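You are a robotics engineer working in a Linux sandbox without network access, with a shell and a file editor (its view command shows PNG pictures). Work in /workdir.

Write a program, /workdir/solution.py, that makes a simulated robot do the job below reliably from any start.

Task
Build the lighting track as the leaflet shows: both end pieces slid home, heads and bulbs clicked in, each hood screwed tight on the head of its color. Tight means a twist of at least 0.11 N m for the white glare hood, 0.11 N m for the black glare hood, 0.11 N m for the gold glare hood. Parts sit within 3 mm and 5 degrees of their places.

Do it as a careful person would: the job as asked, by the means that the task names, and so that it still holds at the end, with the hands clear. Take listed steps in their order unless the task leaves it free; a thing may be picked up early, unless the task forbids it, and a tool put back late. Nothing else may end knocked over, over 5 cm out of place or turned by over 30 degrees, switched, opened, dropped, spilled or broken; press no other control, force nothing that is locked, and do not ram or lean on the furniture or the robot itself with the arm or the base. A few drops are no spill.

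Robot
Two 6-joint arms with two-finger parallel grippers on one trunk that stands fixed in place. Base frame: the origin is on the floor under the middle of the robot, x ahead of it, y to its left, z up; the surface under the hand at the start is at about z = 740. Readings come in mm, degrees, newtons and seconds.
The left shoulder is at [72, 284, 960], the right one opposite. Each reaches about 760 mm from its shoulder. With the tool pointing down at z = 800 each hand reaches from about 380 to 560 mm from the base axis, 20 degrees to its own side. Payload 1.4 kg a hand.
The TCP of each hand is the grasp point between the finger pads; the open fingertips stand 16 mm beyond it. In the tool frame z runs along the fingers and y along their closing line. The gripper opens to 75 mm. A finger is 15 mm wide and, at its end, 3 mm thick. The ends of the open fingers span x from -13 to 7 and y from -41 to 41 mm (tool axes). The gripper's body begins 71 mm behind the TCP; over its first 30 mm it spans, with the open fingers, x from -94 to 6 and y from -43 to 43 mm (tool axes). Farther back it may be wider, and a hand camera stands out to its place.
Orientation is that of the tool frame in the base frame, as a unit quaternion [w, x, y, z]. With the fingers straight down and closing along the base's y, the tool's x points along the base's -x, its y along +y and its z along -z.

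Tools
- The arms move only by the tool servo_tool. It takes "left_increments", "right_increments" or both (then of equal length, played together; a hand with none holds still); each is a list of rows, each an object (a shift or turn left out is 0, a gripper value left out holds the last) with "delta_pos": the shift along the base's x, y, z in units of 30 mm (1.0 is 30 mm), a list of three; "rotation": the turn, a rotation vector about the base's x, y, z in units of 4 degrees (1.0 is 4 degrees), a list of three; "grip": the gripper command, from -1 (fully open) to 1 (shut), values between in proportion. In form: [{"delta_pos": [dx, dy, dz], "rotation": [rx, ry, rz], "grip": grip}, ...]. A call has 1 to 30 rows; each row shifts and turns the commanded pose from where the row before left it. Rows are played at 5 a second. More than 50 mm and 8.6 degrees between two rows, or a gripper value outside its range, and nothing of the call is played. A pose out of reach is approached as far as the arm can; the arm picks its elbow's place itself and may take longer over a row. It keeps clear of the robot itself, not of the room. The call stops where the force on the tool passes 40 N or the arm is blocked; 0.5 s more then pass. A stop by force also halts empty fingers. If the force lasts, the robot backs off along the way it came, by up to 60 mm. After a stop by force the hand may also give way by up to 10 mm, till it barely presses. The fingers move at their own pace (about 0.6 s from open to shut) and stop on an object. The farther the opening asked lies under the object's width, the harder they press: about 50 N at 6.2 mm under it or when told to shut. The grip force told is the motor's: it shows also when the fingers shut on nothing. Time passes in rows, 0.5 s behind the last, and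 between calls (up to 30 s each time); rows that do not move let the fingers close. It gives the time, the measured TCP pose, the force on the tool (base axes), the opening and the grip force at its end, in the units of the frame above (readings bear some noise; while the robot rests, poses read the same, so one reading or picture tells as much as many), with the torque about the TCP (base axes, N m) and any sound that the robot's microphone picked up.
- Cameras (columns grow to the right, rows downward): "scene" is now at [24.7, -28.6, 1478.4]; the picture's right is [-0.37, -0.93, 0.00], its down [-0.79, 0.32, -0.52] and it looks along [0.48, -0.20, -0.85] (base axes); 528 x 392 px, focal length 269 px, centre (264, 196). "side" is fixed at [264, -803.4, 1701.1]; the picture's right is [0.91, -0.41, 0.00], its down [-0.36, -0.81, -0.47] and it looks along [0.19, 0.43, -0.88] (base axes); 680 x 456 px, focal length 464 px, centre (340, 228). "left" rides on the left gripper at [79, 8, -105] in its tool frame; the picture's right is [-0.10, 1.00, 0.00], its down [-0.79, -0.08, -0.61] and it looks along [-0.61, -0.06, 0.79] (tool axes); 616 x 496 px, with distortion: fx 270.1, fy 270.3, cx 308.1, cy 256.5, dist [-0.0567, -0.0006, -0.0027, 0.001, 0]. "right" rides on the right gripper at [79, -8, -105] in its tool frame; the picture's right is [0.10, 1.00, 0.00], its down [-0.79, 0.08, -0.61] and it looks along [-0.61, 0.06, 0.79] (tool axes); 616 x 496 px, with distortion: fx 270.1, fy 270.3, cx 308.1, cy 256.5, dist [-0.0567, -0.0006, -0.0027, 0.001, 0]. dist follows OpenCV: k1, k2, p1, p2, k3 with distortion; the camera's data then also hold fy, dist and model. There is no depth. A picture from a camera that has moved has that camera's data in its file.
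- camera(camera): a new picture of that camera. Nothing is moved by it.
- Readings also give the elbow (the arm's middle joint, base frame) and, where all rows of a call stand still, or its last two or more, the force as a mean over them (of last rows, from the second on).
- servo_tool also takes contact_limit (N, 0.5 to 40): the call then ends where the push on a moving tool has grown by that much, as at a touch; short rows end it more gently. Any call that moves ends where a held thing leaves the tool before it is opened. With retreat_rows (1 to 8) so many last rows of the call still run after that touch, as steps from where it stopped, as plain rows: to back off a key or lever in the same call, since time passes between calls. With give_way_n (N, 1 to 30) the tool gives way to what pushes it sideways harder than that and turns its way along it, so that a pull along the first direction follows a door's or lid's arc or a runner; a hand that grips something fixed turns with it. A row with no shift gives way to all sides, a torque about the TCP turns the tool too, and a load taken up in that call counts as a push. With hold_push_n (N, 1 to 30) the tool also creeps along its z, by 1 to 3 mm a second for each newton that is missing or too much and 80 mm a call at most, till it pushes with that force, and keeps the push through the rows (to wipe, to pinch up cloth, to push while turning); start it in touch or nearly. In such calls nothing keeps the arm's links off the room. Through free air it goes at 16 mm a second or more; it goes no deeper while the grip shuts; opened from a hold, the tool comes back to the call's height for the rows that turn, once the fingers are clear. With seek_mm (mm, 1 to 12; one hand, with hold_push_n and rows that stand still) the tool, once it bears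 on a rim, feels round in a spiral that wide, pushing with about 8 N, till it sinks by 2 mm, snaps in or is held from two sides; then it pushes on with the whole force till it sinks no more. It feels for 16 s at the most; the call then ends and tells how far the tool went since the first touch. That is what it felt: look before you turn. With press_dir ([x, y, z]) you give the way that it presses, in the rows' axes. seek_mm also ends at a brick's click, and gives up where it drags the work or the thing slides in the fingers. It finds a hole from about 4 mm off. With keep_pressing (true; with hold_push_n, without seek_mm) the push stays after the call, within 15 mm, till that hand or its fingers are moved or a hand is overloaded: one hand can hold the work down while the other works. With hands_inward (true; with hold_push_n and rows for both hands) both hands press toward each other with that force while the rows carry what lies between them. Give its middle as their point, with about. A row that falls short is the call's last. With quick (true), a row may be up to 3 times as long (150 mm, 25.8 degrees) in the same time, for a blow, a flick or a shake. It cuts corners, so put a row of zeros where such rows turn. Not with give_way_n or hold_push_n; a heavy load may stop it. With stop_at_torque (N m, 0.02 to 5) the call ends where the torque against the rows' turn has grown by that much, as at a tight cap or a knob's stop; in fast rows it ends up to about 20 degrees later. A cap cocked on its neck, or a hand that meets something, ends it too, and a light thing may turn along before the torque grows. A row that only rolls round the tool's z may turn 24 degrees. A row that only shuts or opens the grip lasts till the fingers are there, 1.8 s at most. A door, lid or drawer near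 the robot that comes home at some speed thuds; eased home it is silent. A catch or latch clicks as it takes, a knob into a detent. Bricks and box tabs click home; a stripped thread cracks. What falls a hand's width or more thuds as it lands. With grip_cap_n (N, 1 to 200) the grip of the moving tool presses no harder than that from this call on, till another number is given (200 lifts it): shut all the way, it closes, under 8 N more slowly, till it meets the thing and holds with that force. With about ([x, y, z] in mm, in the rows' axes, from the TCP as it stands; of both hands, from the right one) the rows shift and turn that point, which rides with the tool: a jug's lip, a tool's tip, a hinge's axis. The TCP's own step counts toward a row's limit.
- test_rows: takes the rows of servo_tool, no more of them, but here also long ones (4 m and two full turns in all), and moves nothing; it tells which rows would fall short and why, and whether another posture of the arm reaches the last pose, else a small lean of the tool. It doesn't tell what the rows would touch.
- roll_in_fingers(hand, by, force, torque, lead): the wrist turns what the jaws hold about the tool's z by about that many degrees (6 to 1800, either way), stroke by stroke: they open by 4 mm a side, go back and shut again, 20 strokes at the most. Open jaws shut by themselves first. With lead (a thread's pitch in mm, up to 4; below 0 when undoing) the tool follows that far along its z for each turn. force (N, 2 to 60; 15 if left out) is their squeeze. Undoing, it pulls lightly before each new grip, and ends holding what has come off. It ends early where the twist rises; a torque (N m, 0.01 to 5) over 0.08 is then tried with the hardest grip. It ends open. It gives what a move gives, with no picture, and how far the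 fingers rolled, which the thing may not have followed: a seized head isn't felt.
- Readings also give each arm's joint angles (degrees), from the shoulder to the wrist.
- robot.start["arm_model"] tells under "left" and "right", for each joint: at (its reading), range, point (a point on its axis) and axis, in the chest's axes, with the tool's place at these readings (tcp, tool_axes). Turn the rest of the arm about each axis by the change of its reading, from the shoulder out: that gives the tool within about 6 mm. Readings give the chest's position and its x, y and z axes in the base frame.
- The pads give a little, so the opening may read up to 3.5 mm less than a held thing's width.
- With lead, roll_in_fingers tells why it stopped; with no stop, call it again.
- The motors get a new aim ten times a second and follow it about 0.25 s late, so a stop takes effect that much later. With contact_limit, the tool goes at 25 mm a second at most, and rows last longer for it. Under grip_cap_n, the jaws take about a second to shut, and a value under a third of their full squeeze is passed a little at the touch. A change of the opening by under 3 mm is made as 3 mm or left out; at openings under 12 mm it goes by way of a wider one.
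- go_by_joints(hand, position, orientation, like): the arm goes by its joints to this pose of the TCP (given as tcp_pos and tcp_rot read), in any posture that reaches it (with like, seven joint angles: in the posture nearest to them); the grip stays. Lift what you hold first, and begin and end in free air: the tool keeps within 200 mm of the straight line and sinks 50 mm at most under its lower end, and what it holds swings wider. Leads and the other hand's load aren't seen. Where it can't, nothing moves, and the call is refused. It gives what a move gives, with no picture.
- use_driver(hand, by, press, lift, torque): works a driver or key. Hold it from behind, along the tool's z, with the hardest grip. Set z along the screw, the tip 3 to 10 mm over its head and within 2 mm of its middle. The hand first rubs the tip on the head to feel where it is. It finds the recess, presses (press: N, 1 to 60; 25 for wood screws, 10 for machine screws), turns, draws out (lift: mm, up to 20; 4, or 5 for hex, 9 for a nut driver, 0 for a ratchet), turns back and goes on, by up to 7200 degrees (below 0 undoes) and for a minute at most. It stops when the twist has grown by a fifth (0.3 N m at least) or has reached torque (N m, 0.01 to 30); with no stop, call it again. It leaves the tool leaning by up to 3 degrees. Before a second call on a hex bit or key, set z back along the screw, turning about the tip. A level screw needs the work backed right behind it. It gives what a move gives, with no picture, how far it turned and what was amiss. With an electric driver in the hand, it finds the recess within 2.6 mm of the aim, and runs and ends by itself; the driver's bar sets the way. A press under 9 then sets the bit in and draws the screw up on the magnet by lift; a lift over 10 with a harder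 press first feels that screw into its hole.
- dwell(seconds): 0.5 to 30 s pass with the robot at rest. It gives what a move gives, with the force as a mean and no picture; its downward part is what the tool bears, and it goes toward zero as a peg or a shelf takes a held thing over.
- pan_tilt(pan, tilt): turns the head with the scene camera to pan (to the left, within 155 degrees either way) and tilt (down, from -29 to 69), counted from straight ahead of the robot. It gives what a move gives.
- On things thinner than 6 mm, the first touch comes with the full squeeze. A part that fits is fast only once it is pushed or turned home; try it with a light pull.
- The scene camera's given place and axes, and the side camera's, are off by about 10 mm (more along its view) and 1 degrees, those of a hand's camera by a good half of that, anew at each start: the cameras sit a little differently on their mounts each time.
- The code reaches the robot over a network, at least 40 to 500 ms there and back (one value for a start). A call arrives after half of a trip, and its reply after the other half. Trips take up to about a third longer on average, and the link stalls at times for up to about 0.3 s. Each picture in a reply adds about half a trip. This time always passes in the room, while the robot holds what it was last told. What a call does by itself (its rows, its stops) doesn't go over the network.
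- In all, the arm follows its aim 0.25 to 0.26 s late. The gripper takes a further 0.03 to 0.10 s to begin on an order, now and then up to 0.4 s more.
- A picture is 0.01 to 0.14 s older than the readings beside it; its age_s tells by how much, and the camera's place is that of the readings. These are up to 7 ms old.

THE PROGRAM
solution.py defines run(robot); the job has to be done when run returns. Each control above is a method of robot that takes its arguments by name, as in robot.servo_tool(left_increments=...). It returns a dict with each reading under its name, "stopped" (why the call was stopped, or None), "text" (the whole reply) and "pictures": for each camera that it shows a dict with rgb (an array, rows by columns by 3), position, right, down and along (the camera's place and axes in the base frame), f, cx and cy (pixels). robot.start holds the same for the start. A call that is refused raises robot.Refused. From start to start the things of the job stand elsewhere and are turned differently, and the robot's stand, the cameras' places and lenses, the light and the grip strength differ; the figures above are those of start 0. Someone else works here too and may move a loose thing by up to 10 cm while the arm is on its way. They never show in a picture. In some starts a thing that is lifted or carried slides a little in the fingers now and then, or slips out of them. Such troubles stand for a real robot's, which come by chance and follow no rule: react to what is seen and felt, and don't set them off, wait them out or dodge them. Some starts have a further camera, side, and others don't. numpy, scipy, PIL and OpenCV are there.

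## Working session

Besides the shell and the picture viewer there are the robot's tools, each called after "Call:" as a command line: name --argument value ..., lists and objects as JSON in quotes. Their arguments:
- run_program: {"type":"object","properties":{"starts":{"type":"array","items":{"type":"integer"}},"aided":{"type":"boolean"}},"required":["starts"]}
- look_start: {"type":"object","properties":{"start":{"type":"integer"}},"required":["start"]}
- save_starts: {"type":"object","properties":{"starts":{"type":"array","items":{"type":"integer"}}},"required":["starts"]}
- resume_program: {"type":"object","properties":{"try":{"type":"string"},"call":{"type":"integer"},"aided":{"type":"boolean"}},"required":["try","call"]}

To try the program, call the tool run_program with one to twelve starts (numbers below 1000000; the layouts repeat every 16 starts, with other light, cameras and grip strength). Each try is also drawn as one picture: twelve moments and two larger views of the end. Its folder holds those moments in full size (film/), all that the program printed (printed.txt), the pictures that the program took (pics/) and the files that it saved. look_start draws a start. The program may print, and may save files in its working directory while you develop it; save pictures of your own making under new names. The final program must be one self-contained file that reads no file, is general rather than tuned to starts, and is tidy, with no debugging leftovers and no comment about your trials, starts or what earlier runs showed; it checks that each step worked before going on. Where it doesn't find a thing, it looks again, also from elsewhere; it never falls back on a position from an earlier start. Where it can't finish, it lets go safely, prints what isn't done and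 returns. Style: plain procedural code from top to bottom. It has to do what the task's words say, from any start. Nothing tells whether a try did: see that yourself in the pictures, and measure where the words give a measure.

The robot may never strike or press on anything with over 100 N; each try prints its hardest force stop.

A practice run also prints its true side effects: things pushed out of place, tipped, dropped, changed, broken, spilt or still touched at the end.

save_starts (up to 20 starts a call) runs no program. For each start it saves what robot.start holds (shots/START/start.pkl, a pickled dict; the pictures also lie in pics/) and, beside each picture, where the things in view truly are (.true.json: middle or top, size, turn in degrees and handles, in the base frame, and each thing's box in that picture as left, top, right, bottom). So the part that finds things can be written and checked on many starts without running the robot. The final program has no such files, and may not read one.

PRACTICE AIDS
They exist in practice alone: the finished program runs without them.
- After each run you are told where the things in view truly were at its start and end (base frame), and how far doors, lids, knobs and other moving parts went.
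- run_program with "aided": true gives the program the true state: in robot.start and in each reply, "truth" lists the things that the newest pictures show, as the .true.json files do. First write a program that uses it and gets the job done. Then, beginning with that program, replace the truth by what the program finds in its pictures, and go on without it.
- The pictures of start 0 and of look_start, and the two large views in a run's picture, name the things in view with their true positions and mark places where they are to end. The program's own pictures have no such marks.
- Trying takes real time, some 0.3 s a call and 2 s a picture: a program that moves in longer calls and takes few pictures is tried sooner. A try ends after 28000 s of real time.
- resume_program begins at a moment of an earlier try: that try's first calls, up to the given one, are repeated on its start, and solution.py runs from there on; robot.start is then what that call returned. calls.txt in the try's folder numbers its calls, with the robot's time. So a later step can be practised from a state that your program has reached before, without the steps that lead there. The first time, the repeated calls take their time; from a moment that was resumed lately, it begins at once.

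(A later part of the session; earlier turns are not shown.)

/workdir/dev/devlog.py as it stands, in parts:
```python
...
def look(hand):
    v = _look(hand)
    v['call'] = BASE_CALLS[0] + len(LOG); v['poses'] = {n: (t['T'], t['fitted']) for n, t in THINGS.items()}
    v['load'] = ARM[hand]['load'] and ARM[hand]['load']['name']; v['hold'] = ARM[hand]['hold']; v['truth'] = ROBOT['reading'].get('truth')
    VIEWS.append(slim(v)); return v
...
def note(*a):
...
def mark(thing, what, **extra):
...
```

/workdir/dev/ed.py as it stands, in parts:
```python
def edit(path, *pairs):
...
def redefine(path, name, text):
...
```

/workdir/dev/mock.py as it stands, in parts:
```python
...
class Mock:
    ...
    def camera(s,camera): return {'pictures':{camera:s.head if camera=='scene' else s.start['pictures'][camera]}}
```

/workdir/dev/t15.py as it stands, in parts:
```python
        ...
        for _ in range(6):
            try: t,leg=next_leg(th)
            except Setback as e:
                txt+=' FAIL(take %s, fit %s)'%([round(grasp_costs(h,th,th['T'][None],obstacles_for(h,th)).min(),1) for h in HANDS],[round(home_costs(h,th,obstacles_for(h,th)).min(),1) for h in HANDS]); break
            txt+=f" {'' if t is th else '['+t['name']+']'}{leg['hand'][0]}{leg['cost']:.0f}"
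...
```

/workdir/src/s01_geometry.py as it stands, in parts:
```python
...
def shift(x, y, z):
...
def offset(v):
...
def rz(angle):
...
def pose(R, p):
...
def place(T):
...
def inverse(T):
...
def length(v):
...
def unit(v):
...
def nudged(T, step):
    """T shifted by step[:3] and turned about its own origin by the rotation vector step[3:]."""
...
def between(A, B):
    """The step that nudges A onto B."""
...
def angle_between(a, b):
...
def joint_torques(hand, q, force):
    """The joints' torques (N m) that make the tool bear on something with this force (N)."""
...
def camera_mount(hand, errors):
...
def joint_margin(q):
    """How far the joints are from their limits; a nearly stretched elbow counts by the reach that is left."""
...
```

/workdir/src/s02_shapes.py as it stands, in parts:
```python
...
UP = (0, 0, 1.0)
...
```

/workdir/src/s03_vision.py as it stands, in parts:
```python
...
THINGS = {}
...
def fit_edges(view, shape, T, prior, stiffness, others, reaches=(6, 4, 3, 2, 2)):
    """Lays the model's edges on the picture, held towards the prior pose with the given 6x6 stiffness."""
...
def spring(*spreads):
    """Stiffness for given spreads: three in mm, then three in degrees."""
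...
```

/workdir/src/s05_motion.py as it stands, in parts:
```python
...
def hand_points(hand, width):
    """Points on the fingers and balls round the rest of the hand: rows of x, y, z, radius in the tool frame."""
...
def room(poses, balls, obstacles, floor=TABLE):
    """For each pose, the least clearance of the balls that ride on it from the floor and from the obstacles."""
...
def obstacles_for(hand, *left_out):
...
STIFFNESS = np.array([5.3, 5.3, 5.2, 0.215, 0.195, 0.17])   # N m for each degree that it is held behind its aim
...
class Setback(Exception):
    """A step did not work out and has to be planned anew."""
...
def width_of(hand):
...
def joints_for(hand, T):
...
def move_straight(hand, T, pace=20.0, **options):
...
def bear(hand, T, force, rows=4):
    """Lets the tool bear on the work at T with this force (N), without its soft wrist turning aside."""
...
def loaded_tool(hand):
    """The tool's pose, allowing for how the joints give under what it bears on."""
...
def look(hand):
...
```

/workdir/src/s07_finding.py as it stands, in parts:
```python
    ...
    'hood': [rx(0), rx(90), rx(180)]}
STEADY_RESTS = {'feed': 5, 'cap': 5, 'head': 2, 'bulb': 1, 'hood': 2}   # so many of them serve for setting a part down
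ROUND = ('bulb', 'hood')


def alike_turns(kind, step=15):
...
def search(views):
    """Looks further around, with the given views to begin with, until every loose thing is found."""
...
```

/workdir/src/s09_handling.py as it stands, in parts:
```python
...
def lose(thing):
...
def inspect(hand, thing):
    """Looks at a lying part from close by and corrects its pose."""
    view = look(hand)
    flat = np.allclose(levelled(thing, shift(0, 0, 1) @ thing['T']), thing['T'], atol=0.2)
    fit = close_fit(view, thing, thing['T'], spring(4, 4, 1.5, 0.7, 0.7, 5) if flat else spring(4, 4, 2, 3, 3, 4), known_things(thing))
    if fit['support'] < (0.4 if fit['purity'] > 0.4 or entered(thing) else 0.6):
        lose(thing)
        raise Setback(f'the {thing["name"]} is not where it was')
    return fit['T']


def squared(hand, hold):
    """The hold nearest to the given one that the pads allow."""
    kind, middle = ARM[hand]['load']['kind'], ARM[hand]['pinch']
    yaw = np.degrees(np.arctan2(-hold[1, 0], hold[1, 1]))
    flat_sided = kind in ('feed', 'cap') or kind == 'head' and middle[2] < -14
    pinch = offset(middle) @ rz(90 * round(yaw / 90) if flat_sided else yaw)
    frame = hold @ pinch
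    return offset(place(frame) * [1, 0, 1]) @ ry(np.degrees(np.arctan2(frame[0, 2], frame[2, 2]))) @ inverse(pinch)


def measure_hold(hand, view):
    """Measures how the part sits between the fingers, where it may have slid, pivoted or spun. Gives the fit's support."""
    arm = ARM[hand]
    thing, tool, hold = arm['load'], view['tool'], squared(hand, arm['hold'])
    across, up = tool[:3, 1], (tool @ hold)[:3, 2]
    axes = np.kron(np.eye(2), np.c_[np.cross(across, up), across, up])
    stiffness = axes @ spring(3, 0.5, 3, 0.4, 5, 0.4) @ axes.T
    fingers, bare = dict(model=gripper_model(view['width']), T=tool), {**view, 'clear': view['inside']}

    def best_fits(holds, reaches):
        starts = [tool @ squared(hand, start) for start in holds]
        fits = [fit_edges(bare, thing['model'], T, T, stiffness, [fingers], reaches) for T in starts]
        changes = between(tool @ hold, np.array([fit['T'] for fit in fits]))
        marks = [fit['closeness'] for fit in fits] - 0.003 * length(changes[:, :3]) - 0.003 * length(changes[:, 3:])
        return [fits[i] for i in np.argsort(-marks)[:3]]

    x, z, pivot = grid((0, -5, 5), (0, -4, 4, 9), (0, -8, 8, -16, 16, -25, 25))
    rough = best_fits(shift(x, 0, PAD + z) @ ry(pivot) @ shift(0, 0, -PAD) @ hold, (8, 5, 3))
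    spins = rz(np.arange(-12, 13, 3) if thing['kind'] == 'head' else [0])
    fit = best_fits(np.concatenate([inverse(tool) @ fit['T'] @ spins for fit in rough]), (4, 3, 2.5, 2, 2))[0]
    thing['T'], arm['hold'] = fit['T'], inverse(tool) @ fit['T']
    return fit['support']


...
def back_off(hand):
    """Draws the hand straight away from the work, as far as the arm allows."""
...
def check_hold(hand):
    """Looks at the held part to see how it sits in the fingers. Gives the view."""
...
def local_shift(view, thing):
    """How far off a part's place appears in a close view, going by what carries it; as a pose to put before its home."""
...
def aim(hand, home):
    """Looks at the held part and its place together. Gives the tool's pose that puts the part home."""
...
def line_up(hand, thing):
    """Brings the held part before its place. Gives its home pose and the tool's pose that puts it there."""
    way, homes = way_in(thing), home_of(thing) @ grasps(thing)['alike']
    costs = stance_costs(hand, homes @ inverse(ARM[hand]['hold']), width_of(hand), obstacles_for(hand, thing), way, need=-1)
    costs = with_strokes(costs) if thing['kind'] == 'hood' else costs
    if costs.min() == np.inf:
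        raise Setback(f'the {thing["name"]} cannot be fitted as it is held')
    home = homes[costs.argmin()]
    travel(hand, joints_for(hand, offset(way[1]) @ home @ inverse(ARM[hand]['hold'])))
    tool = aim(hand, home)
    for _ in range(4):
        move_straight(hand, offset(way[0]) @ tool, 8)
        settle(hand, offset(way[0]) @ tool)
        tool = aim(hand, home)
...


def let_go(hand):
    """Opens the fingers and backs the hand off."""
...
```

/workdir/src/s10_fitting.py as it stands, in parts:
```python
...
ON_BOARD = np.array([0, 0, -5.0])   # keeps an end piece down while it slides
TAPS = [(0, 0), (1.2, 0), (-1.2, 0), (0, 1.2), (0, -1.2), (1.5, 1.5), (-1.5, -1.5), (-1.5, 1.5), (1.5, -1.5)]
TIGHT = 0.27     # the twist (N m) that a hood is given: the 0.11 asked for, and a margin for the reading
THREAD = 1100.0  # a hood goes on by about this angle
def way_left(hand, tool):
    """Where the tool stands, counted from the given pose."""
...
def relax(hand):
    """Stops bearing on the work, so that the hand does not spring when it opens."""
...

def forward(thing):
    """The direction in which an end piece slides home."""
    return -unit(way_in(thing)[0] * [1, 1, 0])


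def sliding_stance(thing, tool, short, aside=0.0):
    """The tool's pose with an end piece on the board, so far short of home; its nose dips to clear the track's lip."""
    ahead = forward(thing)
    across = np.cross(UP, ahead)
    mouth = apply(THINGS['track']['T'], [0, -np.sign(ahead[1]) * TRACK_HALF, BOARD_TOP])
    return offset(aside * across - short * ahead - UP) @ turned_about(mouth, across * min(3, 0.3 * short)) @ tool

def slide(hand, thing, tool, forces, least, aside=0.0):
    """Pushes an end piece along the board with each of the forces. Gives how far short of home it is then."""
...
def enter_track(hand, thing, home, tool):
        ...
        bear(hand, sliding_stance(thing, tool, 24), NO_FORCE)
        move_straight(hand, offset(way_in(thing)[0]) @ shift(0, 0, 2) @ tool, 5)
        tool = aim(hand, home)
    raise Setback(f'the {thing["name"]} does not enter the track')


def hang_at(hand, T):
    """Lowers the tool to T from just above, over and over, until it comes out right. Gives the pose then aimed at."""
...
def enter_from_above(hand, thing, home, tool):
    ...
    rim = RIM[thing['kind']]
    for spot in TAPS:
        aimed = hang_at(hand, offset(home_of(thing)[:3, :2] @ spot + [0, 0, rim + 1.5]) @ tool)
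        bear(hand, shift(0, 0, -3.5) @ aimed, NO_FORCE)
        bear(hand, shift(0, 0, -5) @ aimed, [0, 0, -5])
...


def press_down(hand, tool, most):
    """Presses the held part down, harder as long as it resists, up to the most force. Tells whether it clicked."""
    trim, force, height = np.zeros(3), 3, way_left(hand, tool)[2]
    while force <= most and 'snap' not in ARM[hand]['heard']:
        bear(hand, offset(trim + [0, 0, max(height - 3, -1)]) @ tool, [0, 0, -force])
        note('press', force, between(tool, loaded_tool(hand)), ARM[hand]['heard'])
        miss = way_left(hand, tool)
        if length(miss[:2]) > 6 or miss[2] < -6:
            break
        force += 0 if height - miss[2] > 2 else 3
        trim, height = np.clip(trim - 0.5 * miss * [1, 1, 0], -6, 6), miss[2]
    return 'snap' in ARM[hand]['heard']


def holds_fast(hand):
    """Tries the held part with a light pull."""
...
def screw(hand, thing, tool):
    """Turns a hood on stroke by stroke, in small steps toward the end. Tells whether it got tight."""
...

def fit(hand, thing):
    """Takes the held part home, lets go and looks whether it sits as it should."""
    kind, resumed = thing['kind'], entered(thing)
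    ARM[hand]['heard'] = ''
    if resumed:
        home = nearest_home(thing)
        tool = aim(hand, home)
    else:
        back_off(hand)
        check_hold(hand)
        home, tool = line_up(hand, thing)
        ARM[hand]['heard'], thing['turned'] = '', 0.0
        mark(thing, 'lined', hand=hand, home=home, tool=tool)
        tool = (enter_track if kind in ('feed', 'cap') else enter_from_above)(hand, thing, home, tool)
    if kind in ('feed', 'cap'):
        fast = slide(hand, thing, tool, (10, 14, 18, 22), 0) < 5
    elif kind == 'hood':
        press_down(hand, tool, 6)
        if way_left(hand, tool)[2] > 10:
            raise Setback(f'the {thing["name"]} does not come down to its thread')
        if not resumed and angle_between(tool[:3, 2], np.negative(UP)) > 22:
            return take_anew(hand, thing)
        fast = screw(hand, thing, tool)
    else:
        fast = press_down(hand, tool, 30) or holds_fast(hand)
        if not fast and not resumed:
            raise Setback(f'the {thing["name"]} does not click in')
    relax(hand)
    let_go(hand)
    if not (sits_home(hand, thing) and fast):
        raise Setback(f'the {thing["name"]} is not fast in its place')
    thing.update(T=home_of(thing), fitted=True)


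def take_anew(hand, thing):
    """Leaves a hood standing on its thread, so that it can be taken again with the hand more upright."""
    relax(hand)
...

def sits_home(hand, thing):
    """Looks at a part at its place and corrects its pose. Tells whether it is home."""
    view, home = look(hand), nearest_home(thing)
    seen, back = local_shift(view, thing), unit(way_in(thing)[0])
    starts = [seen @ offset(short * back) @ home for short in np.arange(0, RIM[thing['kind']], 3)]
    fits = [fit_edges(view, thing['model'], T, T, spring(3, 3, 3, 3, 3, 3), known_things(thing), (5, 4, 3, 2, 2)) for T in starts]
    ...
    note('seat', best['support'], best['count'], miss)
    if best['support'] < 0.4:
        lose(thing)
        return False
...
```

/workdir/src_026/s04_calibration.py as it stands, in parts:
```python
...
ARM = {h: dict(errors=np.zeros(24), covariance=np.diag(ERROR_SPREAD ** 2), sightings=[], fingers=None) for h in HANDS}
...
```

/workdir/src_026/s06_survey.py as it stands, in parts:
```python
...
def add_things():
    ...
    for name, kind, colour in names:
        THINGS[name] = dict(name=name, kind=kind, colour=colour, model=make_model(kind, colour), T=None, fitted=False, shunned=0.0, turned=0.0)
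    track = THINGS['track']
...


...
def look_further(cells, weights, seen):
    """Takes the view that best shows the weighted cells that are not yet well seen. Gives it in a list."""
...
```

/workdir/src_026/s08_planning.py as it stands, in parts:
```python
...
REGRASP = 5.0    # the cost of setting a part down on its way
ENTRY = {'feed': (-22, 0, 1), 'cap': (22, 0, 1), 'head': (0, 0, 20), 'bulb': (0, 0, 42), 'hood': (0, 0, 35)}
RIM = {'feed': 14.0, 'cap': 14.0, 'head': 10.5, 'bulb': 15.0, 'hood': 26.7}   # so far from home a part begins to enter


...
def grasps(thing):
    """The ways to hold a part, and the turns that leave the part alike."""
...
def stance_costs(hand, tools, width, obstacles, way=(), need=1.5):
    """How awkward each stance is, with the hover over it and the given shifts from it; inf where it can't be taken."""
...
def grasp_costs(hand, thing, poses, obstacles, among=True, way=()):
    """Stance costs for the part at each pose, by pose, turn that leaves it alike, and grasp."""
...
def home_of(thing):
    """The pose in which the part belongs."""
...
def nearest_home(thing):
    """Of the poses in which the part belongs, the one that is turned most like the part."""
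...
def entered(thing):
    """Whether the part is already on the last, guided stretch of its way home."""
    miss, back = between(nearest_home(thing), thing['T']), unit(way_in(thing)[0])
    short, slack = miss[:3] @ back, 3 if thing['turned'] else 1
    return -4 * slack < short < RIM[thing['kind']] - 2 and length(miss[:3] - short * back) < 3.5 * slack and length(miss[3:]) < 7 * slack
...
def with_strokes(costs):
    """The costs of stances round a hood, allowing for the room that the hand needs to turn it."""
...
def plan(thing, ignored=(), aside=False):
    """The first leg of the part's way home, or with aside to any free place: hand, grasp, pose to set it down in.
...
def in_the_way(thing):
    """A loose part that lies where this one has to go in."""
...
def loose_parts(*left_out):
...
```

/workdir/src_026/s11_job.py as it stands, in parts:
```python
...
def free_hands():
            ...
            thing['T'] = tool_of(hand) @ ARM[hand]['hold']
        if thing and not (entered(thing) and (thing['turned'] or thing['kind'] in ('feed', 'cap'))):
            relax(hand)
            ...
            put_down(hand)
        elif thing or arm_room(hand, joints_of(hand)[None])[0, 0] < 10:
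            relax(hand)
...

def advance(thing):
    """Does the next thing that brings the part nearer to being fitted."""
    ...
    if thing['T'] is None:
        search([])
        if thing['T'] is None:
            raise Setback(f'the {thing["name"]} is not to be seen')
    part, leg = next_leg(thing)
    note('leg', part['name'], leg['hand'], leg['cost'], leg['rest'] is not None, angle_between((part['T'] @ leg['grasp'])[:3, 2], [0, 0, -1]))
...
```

```bash
cd /workdir && cat /tmp/o1; cat > /tmp/e.py <<'EOF'
exec(open('/workdir/dev/ed.py').read())
edit('s07', '''ROUND = ('bulb', 'hood')
''', '''ROUND = ('bulb', 'hood')
END_PIECES = ('feed', 'cap')
''', "'bulb': 1, 'hood': 2}", "'bulb': 2, 'hood': 2}")
edit('s08', '''ENTRY = {'feed': (-22, 0, 1), 'cap': (22, 0, 1), 'head': (0, 0, 20), 'bulb': (0, 0, 42), 'hood': (0, 0, 35)}
RIM = {'feed': 14.0, 'cap': 14.0, 'head': 10.5, 'bulb': 15.0, 'hood': 26.7}   # so far from home a part begins to enter
''', '''ENTRY = {'feed': 22.0, 'cap': 22.0, 'head': 20.0, 'bulb': 42.0, 'hood': 35.0}   # so far from home a part is lined up
RIM = {'feed': 14.0, 'cap': 14.0, 'head': 10.5, 'bulb': 15.0, 'hood': 26.7}     # so far from home it begins to enter
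PUSH = {'feed': 16.0, 'cap': 16.0, 'head': 22.0, 'bulb': 16.0, 'hood': 6.0}     # the force that takes it home
''', '''    miss, back = between(nearest_home(thing), thing['T']), unit(way_in(thing)[0])
''', '''    miss, back = between(nearest_home(thing), thing['T']), -forward(thing)
''')
redefine('s08', 'way_in', '''
def forward(thing):
    """The direction in which a part goes home."""
    return home_of(thing)[:3, :3] @ {'feed': (1, 0, 0), 'cap': (-1, 0, 0)}.get(thing['kind'], (0, 0, -1))


def way_in(thing):
    """Shifts from the part's home: to where it is lined up, and to over that."""
    entry = -ENTRY[thing['kind']] * forward(thing)
    return [entry + [0, 0, z] for z in ((5, 40) if thing['kind'] in END_PIECES else (0, 18))]
''')
redefine('s08', 'home_costs', '''
def fitting_costs(hand, thing, tools):
    """How ill each stance suits pushing the part home: the wrist may give way, or a head hide its own tongue from the camera."""
    q = joints_for(hand, tools)
    lag = joint_torques(hand, q, PUSH[thing['kind']] * forward(thing)) / STIFFNESS
    costs = (np.maximum(abs(lag).max(-1) - 13, 0) / 3.5) ** 2 + (np.maximum(-joint_margin(q + lag), 0) / 4) ** 2
    sight = place(home_of(thing)) - place(tools @ camera_mount(hand, ARM[hand]['errors']))
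    return costs + (thing['kind'] == 'head') * np.clip((50 - angle_between(sight, forward(thing))) / 5, 0, 5)


def home_costs(hand, thing, obstacles):
    """The cost of fitting the part with each grasp, by turn that leaves it alike and grasp."""
    table, home = grasps(thing), home_of(thing)
    costs = grasp_costs(hand, thing, home[None], obstacles, table['final'], way_in(thing))[0]
    possible = costs < np.inf
    if possible.any():
        costs[possible] += fitting_costs(hand, thing, (home @ table['alike'][:, None] @ table['poses'])[possible])
    if thing['kind'] in END_PIECES:
        costs[:, room(home @ table['poses'], hand_points(hand, 31), [THINGS['track']]) < 1.5] = np.inf
    return with_strokes(costs) if thing['kind'] == 'hood' else costs
''')
redefine('s08', 'next_leg', '''
def neighbours(thing, *poses):
    """The loose parts that lie nearest to the given poses of a part."""
    return sorted(loose_parts(thing), key=lambda t: min(length(place(t['T']) - place(T)) for T in poses))[:4]


def next_leg(thing):
    """The part to move next, so that this one gets home, and its leg."""
    blocker = in_the_way(thing)
    leg = None if blocker else plan(thing)
    if leg:
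        return thing, leg
    near = neighbours(thing, thing['T'], home_of(thing))
    suspects = [blocker] if blocker else [t for t in near if plan(thing, [t])] or (near if plan(thing, near) else [])
    for suspect in sorted(suspects, key=lambda t: t['cleared']):
        for part in [suspect] + [t for t in neighbours(suspect, suspect['T'])[:2] if t is not thing]:
            leg = plan(part, aside=True)
            if leg and (part is suspect or plan(suspect, [part], aside=True)):
                part['cleared'] += 1
                return part, leg
    raise Setback(f'no way to take the {thing["name"]} to its place')
''')
edit('s06', "T=None, fitted=False, shunned=0.0, turned=0.0)", "T=None,\n                            fitted=False, shunned=0.0, cleared=0, turned=0.0)")
edit('s09', "spring(4, 4, 1.5, 0.7, 0.7, 5) if flat", "spring(4, 4, 0.5, 0.1, 0.1, 5) if flat",
"kind in ('feed', 'cap') or kind == 'head'", "kind in END_PIECES or kind == 'head'",
'''    costs = stance_costs(hand, homes @ inverse(ARM[hand]['hold']), width_of(hand), obstacles_for(hand, thing), way, need=-1)
''', '''    tools = homes @ inverse(ARM[hand]['hold'])
    costs = stance_costs(hand, tools, width_of(hand), obstacles_for(hand, thing), way, need=-1) + fitting_costs(hand, thing, tools)
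''',
'''    thing['T'], arm['hold'] = fit['T'], inverse(tool) @ fit['T']
''', '''    if thing['kind'] in END_PIECES:   # they are too small to show a slight pivot
        kept = fit_edges(bare, thing['model'], tool @ hold, tool @ hold, spring(3, 3, 3, 0.1, 0.1, 0.1), [fingers])
        fit = kept if kept['closeness'] > fit['closeness'] - 0.08 else fit
    thing['T'], arm['hold'] = fit['T'], inverse(tool) @ fit['T']
''')
redefine('s10', 'forward', '')
redefine('s10', 'press_down', '''
def press_down(hand, tool, most):
    """Presses the held part down, harder as long as it resists, up to the most force. Tells whether it clicked."""
    trim, force, height = np.zeros(6), 3, way_left(hand, tool)[2]
    while force <= most and 'snap' not in ARM[hand]['heard']:
        bear(hand, shift(0, 0, max(height - 3, -1)) @ nudged(tool, trim), [0, 0, -force])
        miss = between(tool, loaded_tool(hand))
        note('press', force, miss, ARM[hand]['heard'])
        if length(miss[:2]) > 6 or miss[2] < -6:
            break
        force += 0 if height - miss[2] > 2 else 3
        trim, height = np.clip(trim - 0.5 * miss * [1, 1, 0, 1, 1, 1], -4, 4), miss[2]
    return 'snap' in ARM[hand]['heard']
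''')
edit('s10', '''        move_straight(hand, offset(way_in(thing)[0]) @ shift(0, 0, 2) @ tool, 5)
''', '''        move_straight(hand, offset(way_in(thing)[0]) @ tool, 5)
''',
'''TAPS = [(0, 0), (1.2, 0), (-1.2, 0), (0, 1.2), (0, -1.2), (1.5, 1.5), (-1.5, -1.5), (-1.5, 1.5), (1.5, -1.5)]
''', '''TAPS = [(0, 0, 0), (0, 0, 0), (1.2, 0, 0), (-1.2, 0, 0), (0, 1.3, 0), (0, -1.3, 0), (0, 0, 4), (0, 0, -4)]   # along, across, turned
''',
'''    for spot in TAPS:
        aimed = hang_at(hand, offset(home_of(thing)[:3, :2] @ spot + [0, 0, rim + 1.5]) @ tool)
''', '''    for x, y, yaw in TAPS:
        aimed = hang_at(hand, home @ shift(x, y, rim + 1.5) @ rz(yaw) @ inverse(home) @ tool)
''')
redefine('s10', 'fit', '''
def fit(hand, thing):
    """Takes the held part home, lets go and looks whether it sits as it should."""
    kind, resumed = thing['kind'], entered(thing)
    if resumed:
        home = nearest_home(thing)
        tool = aim(hand, home)
    else:
        back_off(hand)
        check_hold(hand)
        home, tool = line_up(hand, thing)
        thing['turned'] = 0.0
    ARM[hand]['heard'] = ''
    if not resumed:
        mark(thing, 'lined', hand=hand, home=home, tool=tool)
        tool = (enter_track if kind in END_PIECES else enter_from_above)(hand, thing, home, tool)
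    if kind in END_PIECES:
        fast = slide(hand, thing, tool, (10, 14, 18, 22, 10, 3), 0) < 7
    elif kind == 'hood':
        press_down(hand, tool, 21 if thing['turned'] else 6)
        if way_left(hand, tool)[2] > 10:
            raise Setback(f'the {thing["name"]} does not come down to its thread')
        if not resumed and angle_between(tool[:3, 2], np.negative(UP)) > 22:
            return take_anew(hand, thing)
        fast = screw(hand, thing, tool)
    else:
        fast = press_down(hand, tool, 30) or holds_fast(hand)
        if not fast and not resumed:
            raise Setback(f'the {thing["name"]} does not click in')
    if kind not in END_PIECES:
        relax(hand)
    let_go(hand)
    if not (sits_home(look(hand), thing) and fast):
        raise Setback(f'the {thing["name"]} is not fast in its place')
    thing.update(T=home_of(thing), fitted=True)
''')
edit('s10', '''def sits_home(hand, thing):
    """Looks at a part at its place and corrects its pose. Tells whether it is home."""
    view, home = look(hand), nearest_home(thing)
    seen, back = local_shift(view, thing), unit(way_in(thing)[0])
''', '''def sits_home(view, thing, least=0.4):
    """Corrects the pose of a part at its place from a close view. Tells whether it is home."""
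    home, seen, back = nearest_home(thing), local_shift(view, thing), -forward(thing)
''', '''    if best['support'] < 0.4:
        lose(thing)''', '''    if best['support'] < least:
        lose(thing)''')
edit('s11', "thing['kind'] in ('feed', 'cap'))):", "thing['kind'] in END_PIECES)):", "[0, 0] < 10:", "[0, 0] < 15:",
'''def advance(thing):''', '''def find_again(thing):
    """Looks for a part that has got lost: first at its place, if it was near that, and then all over the table."""
    if 'last' in thing and length((thing['last'] - place(home_of(thing)))[:2]) < 40:
        for view in look_further(place(home_of(thing))[None], np.ones(1), 0):
            thing['T'] = home_of(thing)
            sits_home(view, thing, 0.6)
    if thing['T'] is None:
        search([])
    if thing['T'] is None:
        raise Setback(f'the {thing["name"]} is not to be seen')


def advance(thing):''', '''        search([])
        if thing['T'] is None:
            raise Setback(f'the {thing["name"]} is not to be seen')
    part, leg''', '''        find_again(thing)
    part, leg''')
edit('../dev/devlog', "v['hold'] = ARM[hand]['hold'];", "v['hold'] = ARM[hand]['hold']; v['pinch'] = ARM[hand].get('pinch');")
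EOF
python /tmp/e.py; grep -n "'feed', 'cap'" src/*.py; export OMP_NUM_THREADS=1; (python dev/t15.py 0 1 2 4 5 7 > /tmp/o2 2>&1 & python dev/t15.py 8 9 10 11 12 13 > /tmp/o3 2>&1; wait; cat /tmp/o2 /tmp/o3)
```

```text
40 21
0.5642061514090019
0.614 {'tl': 25.0, 'tw': 6.45, 'tz': -44.5, 'bd': 1.2, 'bl': 0.6, 'a0': -34, 'a1': -13.6, 'al': 31, 'aw': 16.1, 'r': 2.6, 'rs': 7, 'c0': 3.9, 'r0': 24.8, 'c1': 7.9, 'c2': 36.1, 'rc': 24.3, 'ri': 24.0}
0.624 {'tl': 25.0, 'tw': 6.45, 'tz': -44.5, 'bd': 2.4, 'bl': 0.6, 'a0': -34, 'a1': -13.6, 'al': 31, 'aw': 16.5, 'r': 2.6, 'rs': 7, 'c0': 3.9, 'r0': 24.8, 'c1': 7.9, 'c2': 36.1, 'rc': 24.3, 'ri': 24.4}
0.628 {'tl': 25.0, 'tw': 6.2, 'tz': -44.5, 'bd': 2.4, 'bl': 0.6, 'a0': -34, 'a1': -13.6, 'al': 31, 'aw': 16.5, 'r': 2.6, 'rs': 7, 'c0': 3.9, 'r0': 24.8, 'c1': 7.9, 'c2': 36.35, 'rc': 24.3, 'ri': 24.4}
0.63 {'tl': 25.0, 'tw': 6.2, 'tz': -44.5, 'bd': 2.4, 'bl': 0.6, 'a0': -34, 'a1': -13.6, 'al': 31, 'aw': 16.5, 'r': 2.6, 'rs': 7, 'c0': 4.05, 'r0': 24.65, 'c1': 8.05, 'c2': 36.35, 'rc': 24.45, 'ri': 24.4}
40 17
0.7352751038620396
0.777 {'cb': 0.5, 'bl': 1.1, 'zt': 23.0, 'ri': 22.2}
0.785 {'cb': 0.5, 'bl': 1.1, 'zt': 23.4, 'ri': 22.2}
0.786 {'cb': 0.5, 'bl': 0.85, 'zt': 23.4, 'ri': 22.2}
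0.794 {'cb': 0.5, 'bl': 1.0, 'zt': 23.55, 'ri': 22.35}
src/s07_finding.py:14:END_PIECES = ('feed', 'cap')
start 0 [ 451. -281.] 9 s | power feed: r1 | end cap: r11 r1 | white head: r2 | black head: r8 r1 | gold head: l7 r1 | bulb 1: r2 | bulb 2: r0 | bulb 3: r0 | white hood: r1 | black hood: r1 | gold hood: r0
start 1 [519. -83.] 10 s | power feed: l2 | end cap: r2 | white head: l6 l1 | black head: l9 r1 | gold head: l6 r1 | bulb 1: r4 | bulb 2: r1 | bulb 3: r1 | white hood: r2 | black hood: r1 | gold hood: r0
start 2 [454. -78.] 20 s | power feed: [white head]l5 l2 | end cap: r3 | white head: l3 | black head: r5 | gold head: l10 r1 | bulb 1: r0 | bulb 2: r1 | bulb 3: r8 r1 | white hood: r1 | black hood: r0 | gold hood: r0
start 4 [ 406. -135.] 8 s | power feed: r10 l2 | end cap: r1 | white head: l4 | black head: l2 | gold head: r11 r1 | bulb 1: l1 | bulb 2: r0 | bulb 3: r0 | white hood: r1 | black hood: r0 | gold hood: r0
start 5 [420. 172.] 9 s | power feed: [black head]l5 l1 | end cap: r3 | white head: l2 | black head: l1 | gold head: l14 l1 | bulb 1: l0 | bulb 2: l0 | bulb 3: r0 | white hood: r5 l0 | black hood: r3 | gold hood: l0
start 7 [473. 222.] 10 s | power feed: [black head]l5 l1 | end cap: l12 l1 | white head: l7 l1 | black head: l1 | gold head: l8 l1 | bulb 1: l0 | bulb 2: l1 | bulb 3: l0 | white hood: l3 | black hood: r5 | gold hood: r2
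start 8 [577.   7.] 4 s | power feed: [gold head]l5 l1 | end cap: FAIL(take [(inf), (inf)], fit [(inf), (inf)]) | white head: l6 | black head: l1 | gold head: r1 | bulb 1: l2 | bulb 2: l1 | bulb 3: r4 | white hood: r5 | black hood: FAIL(take [(inf), (inf)], fit [(1.7), (2.4)]) | gold hood: r2
start 9 [428. 405.] 9 s | power feed: [gold head]l5 l25 l1 | end cap: l2 | white head: l8 | black head: l8 l1 | gold head: l1 | bulb 1: l0 | bulb 2: l0 | bulb 3: l0 | white hood: l0 | black hood: l0 | gold hood: l2
start 10 [424. 265.] 6 s | power feed: l2 | end cap: l2 | white head: l2 | black head: l8 l1 | gold head: l3 | bulb 1: l0 | bulb 2: l0 | bulb 3: l0 | white hood: l2 | black hood: l2 | gold hood: l1
start 11 [506.  79.] 12 s | power feed: l1 | end cap: r1 | white head: l13 l1 | black head: l7 l1 | gold head: l6 l1 | bulb 1: l1 | bulb 2: r3 | bulb 3: r1 | white hood: r5 l0 | black hood: r6 | gold hood: r2
start 12 [411. 177.] 11 s | power feed: [black head]l5 l3 | end cap: r2 | white head: l6 l1 | black head: l6 l1 | gold head: l7 | bulb 1: l0 | bulb 2: r1 | bulb 3: l0 | white hood: r6 l0 | black hood: l2 | gold hood: r1
start 13 [432.  20.] 8 s | power feed: l1 | end cap: r2 | white head: l8 l1 | black head: l8 l1 | gold head: l1 | bulb 1: l2 | bulb 2: r1 | bulb 3: l1 | white hood: r3 | black hood: r1 | gold hood: r0
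```

```bash
cd /workdir; ls; wc -l src/*
```

```text
__pycache__
dev
pics
runs
shots
solution.py
src
src_026
start0
   224 src/s01_geometry.py
   168 src/s02_shapes.py
   253 src/s03_vision.py
   124 src/s04_calibration.py
   317 src/s05_motion.py
   172 src/s06_survey.py
   203 src/s07_finding.py
   216 src/s08_planning.py
   181 src/s09_handling.py
   209 src/s10_fitting.py
   103 src/s11_job.py
  2170 total
```

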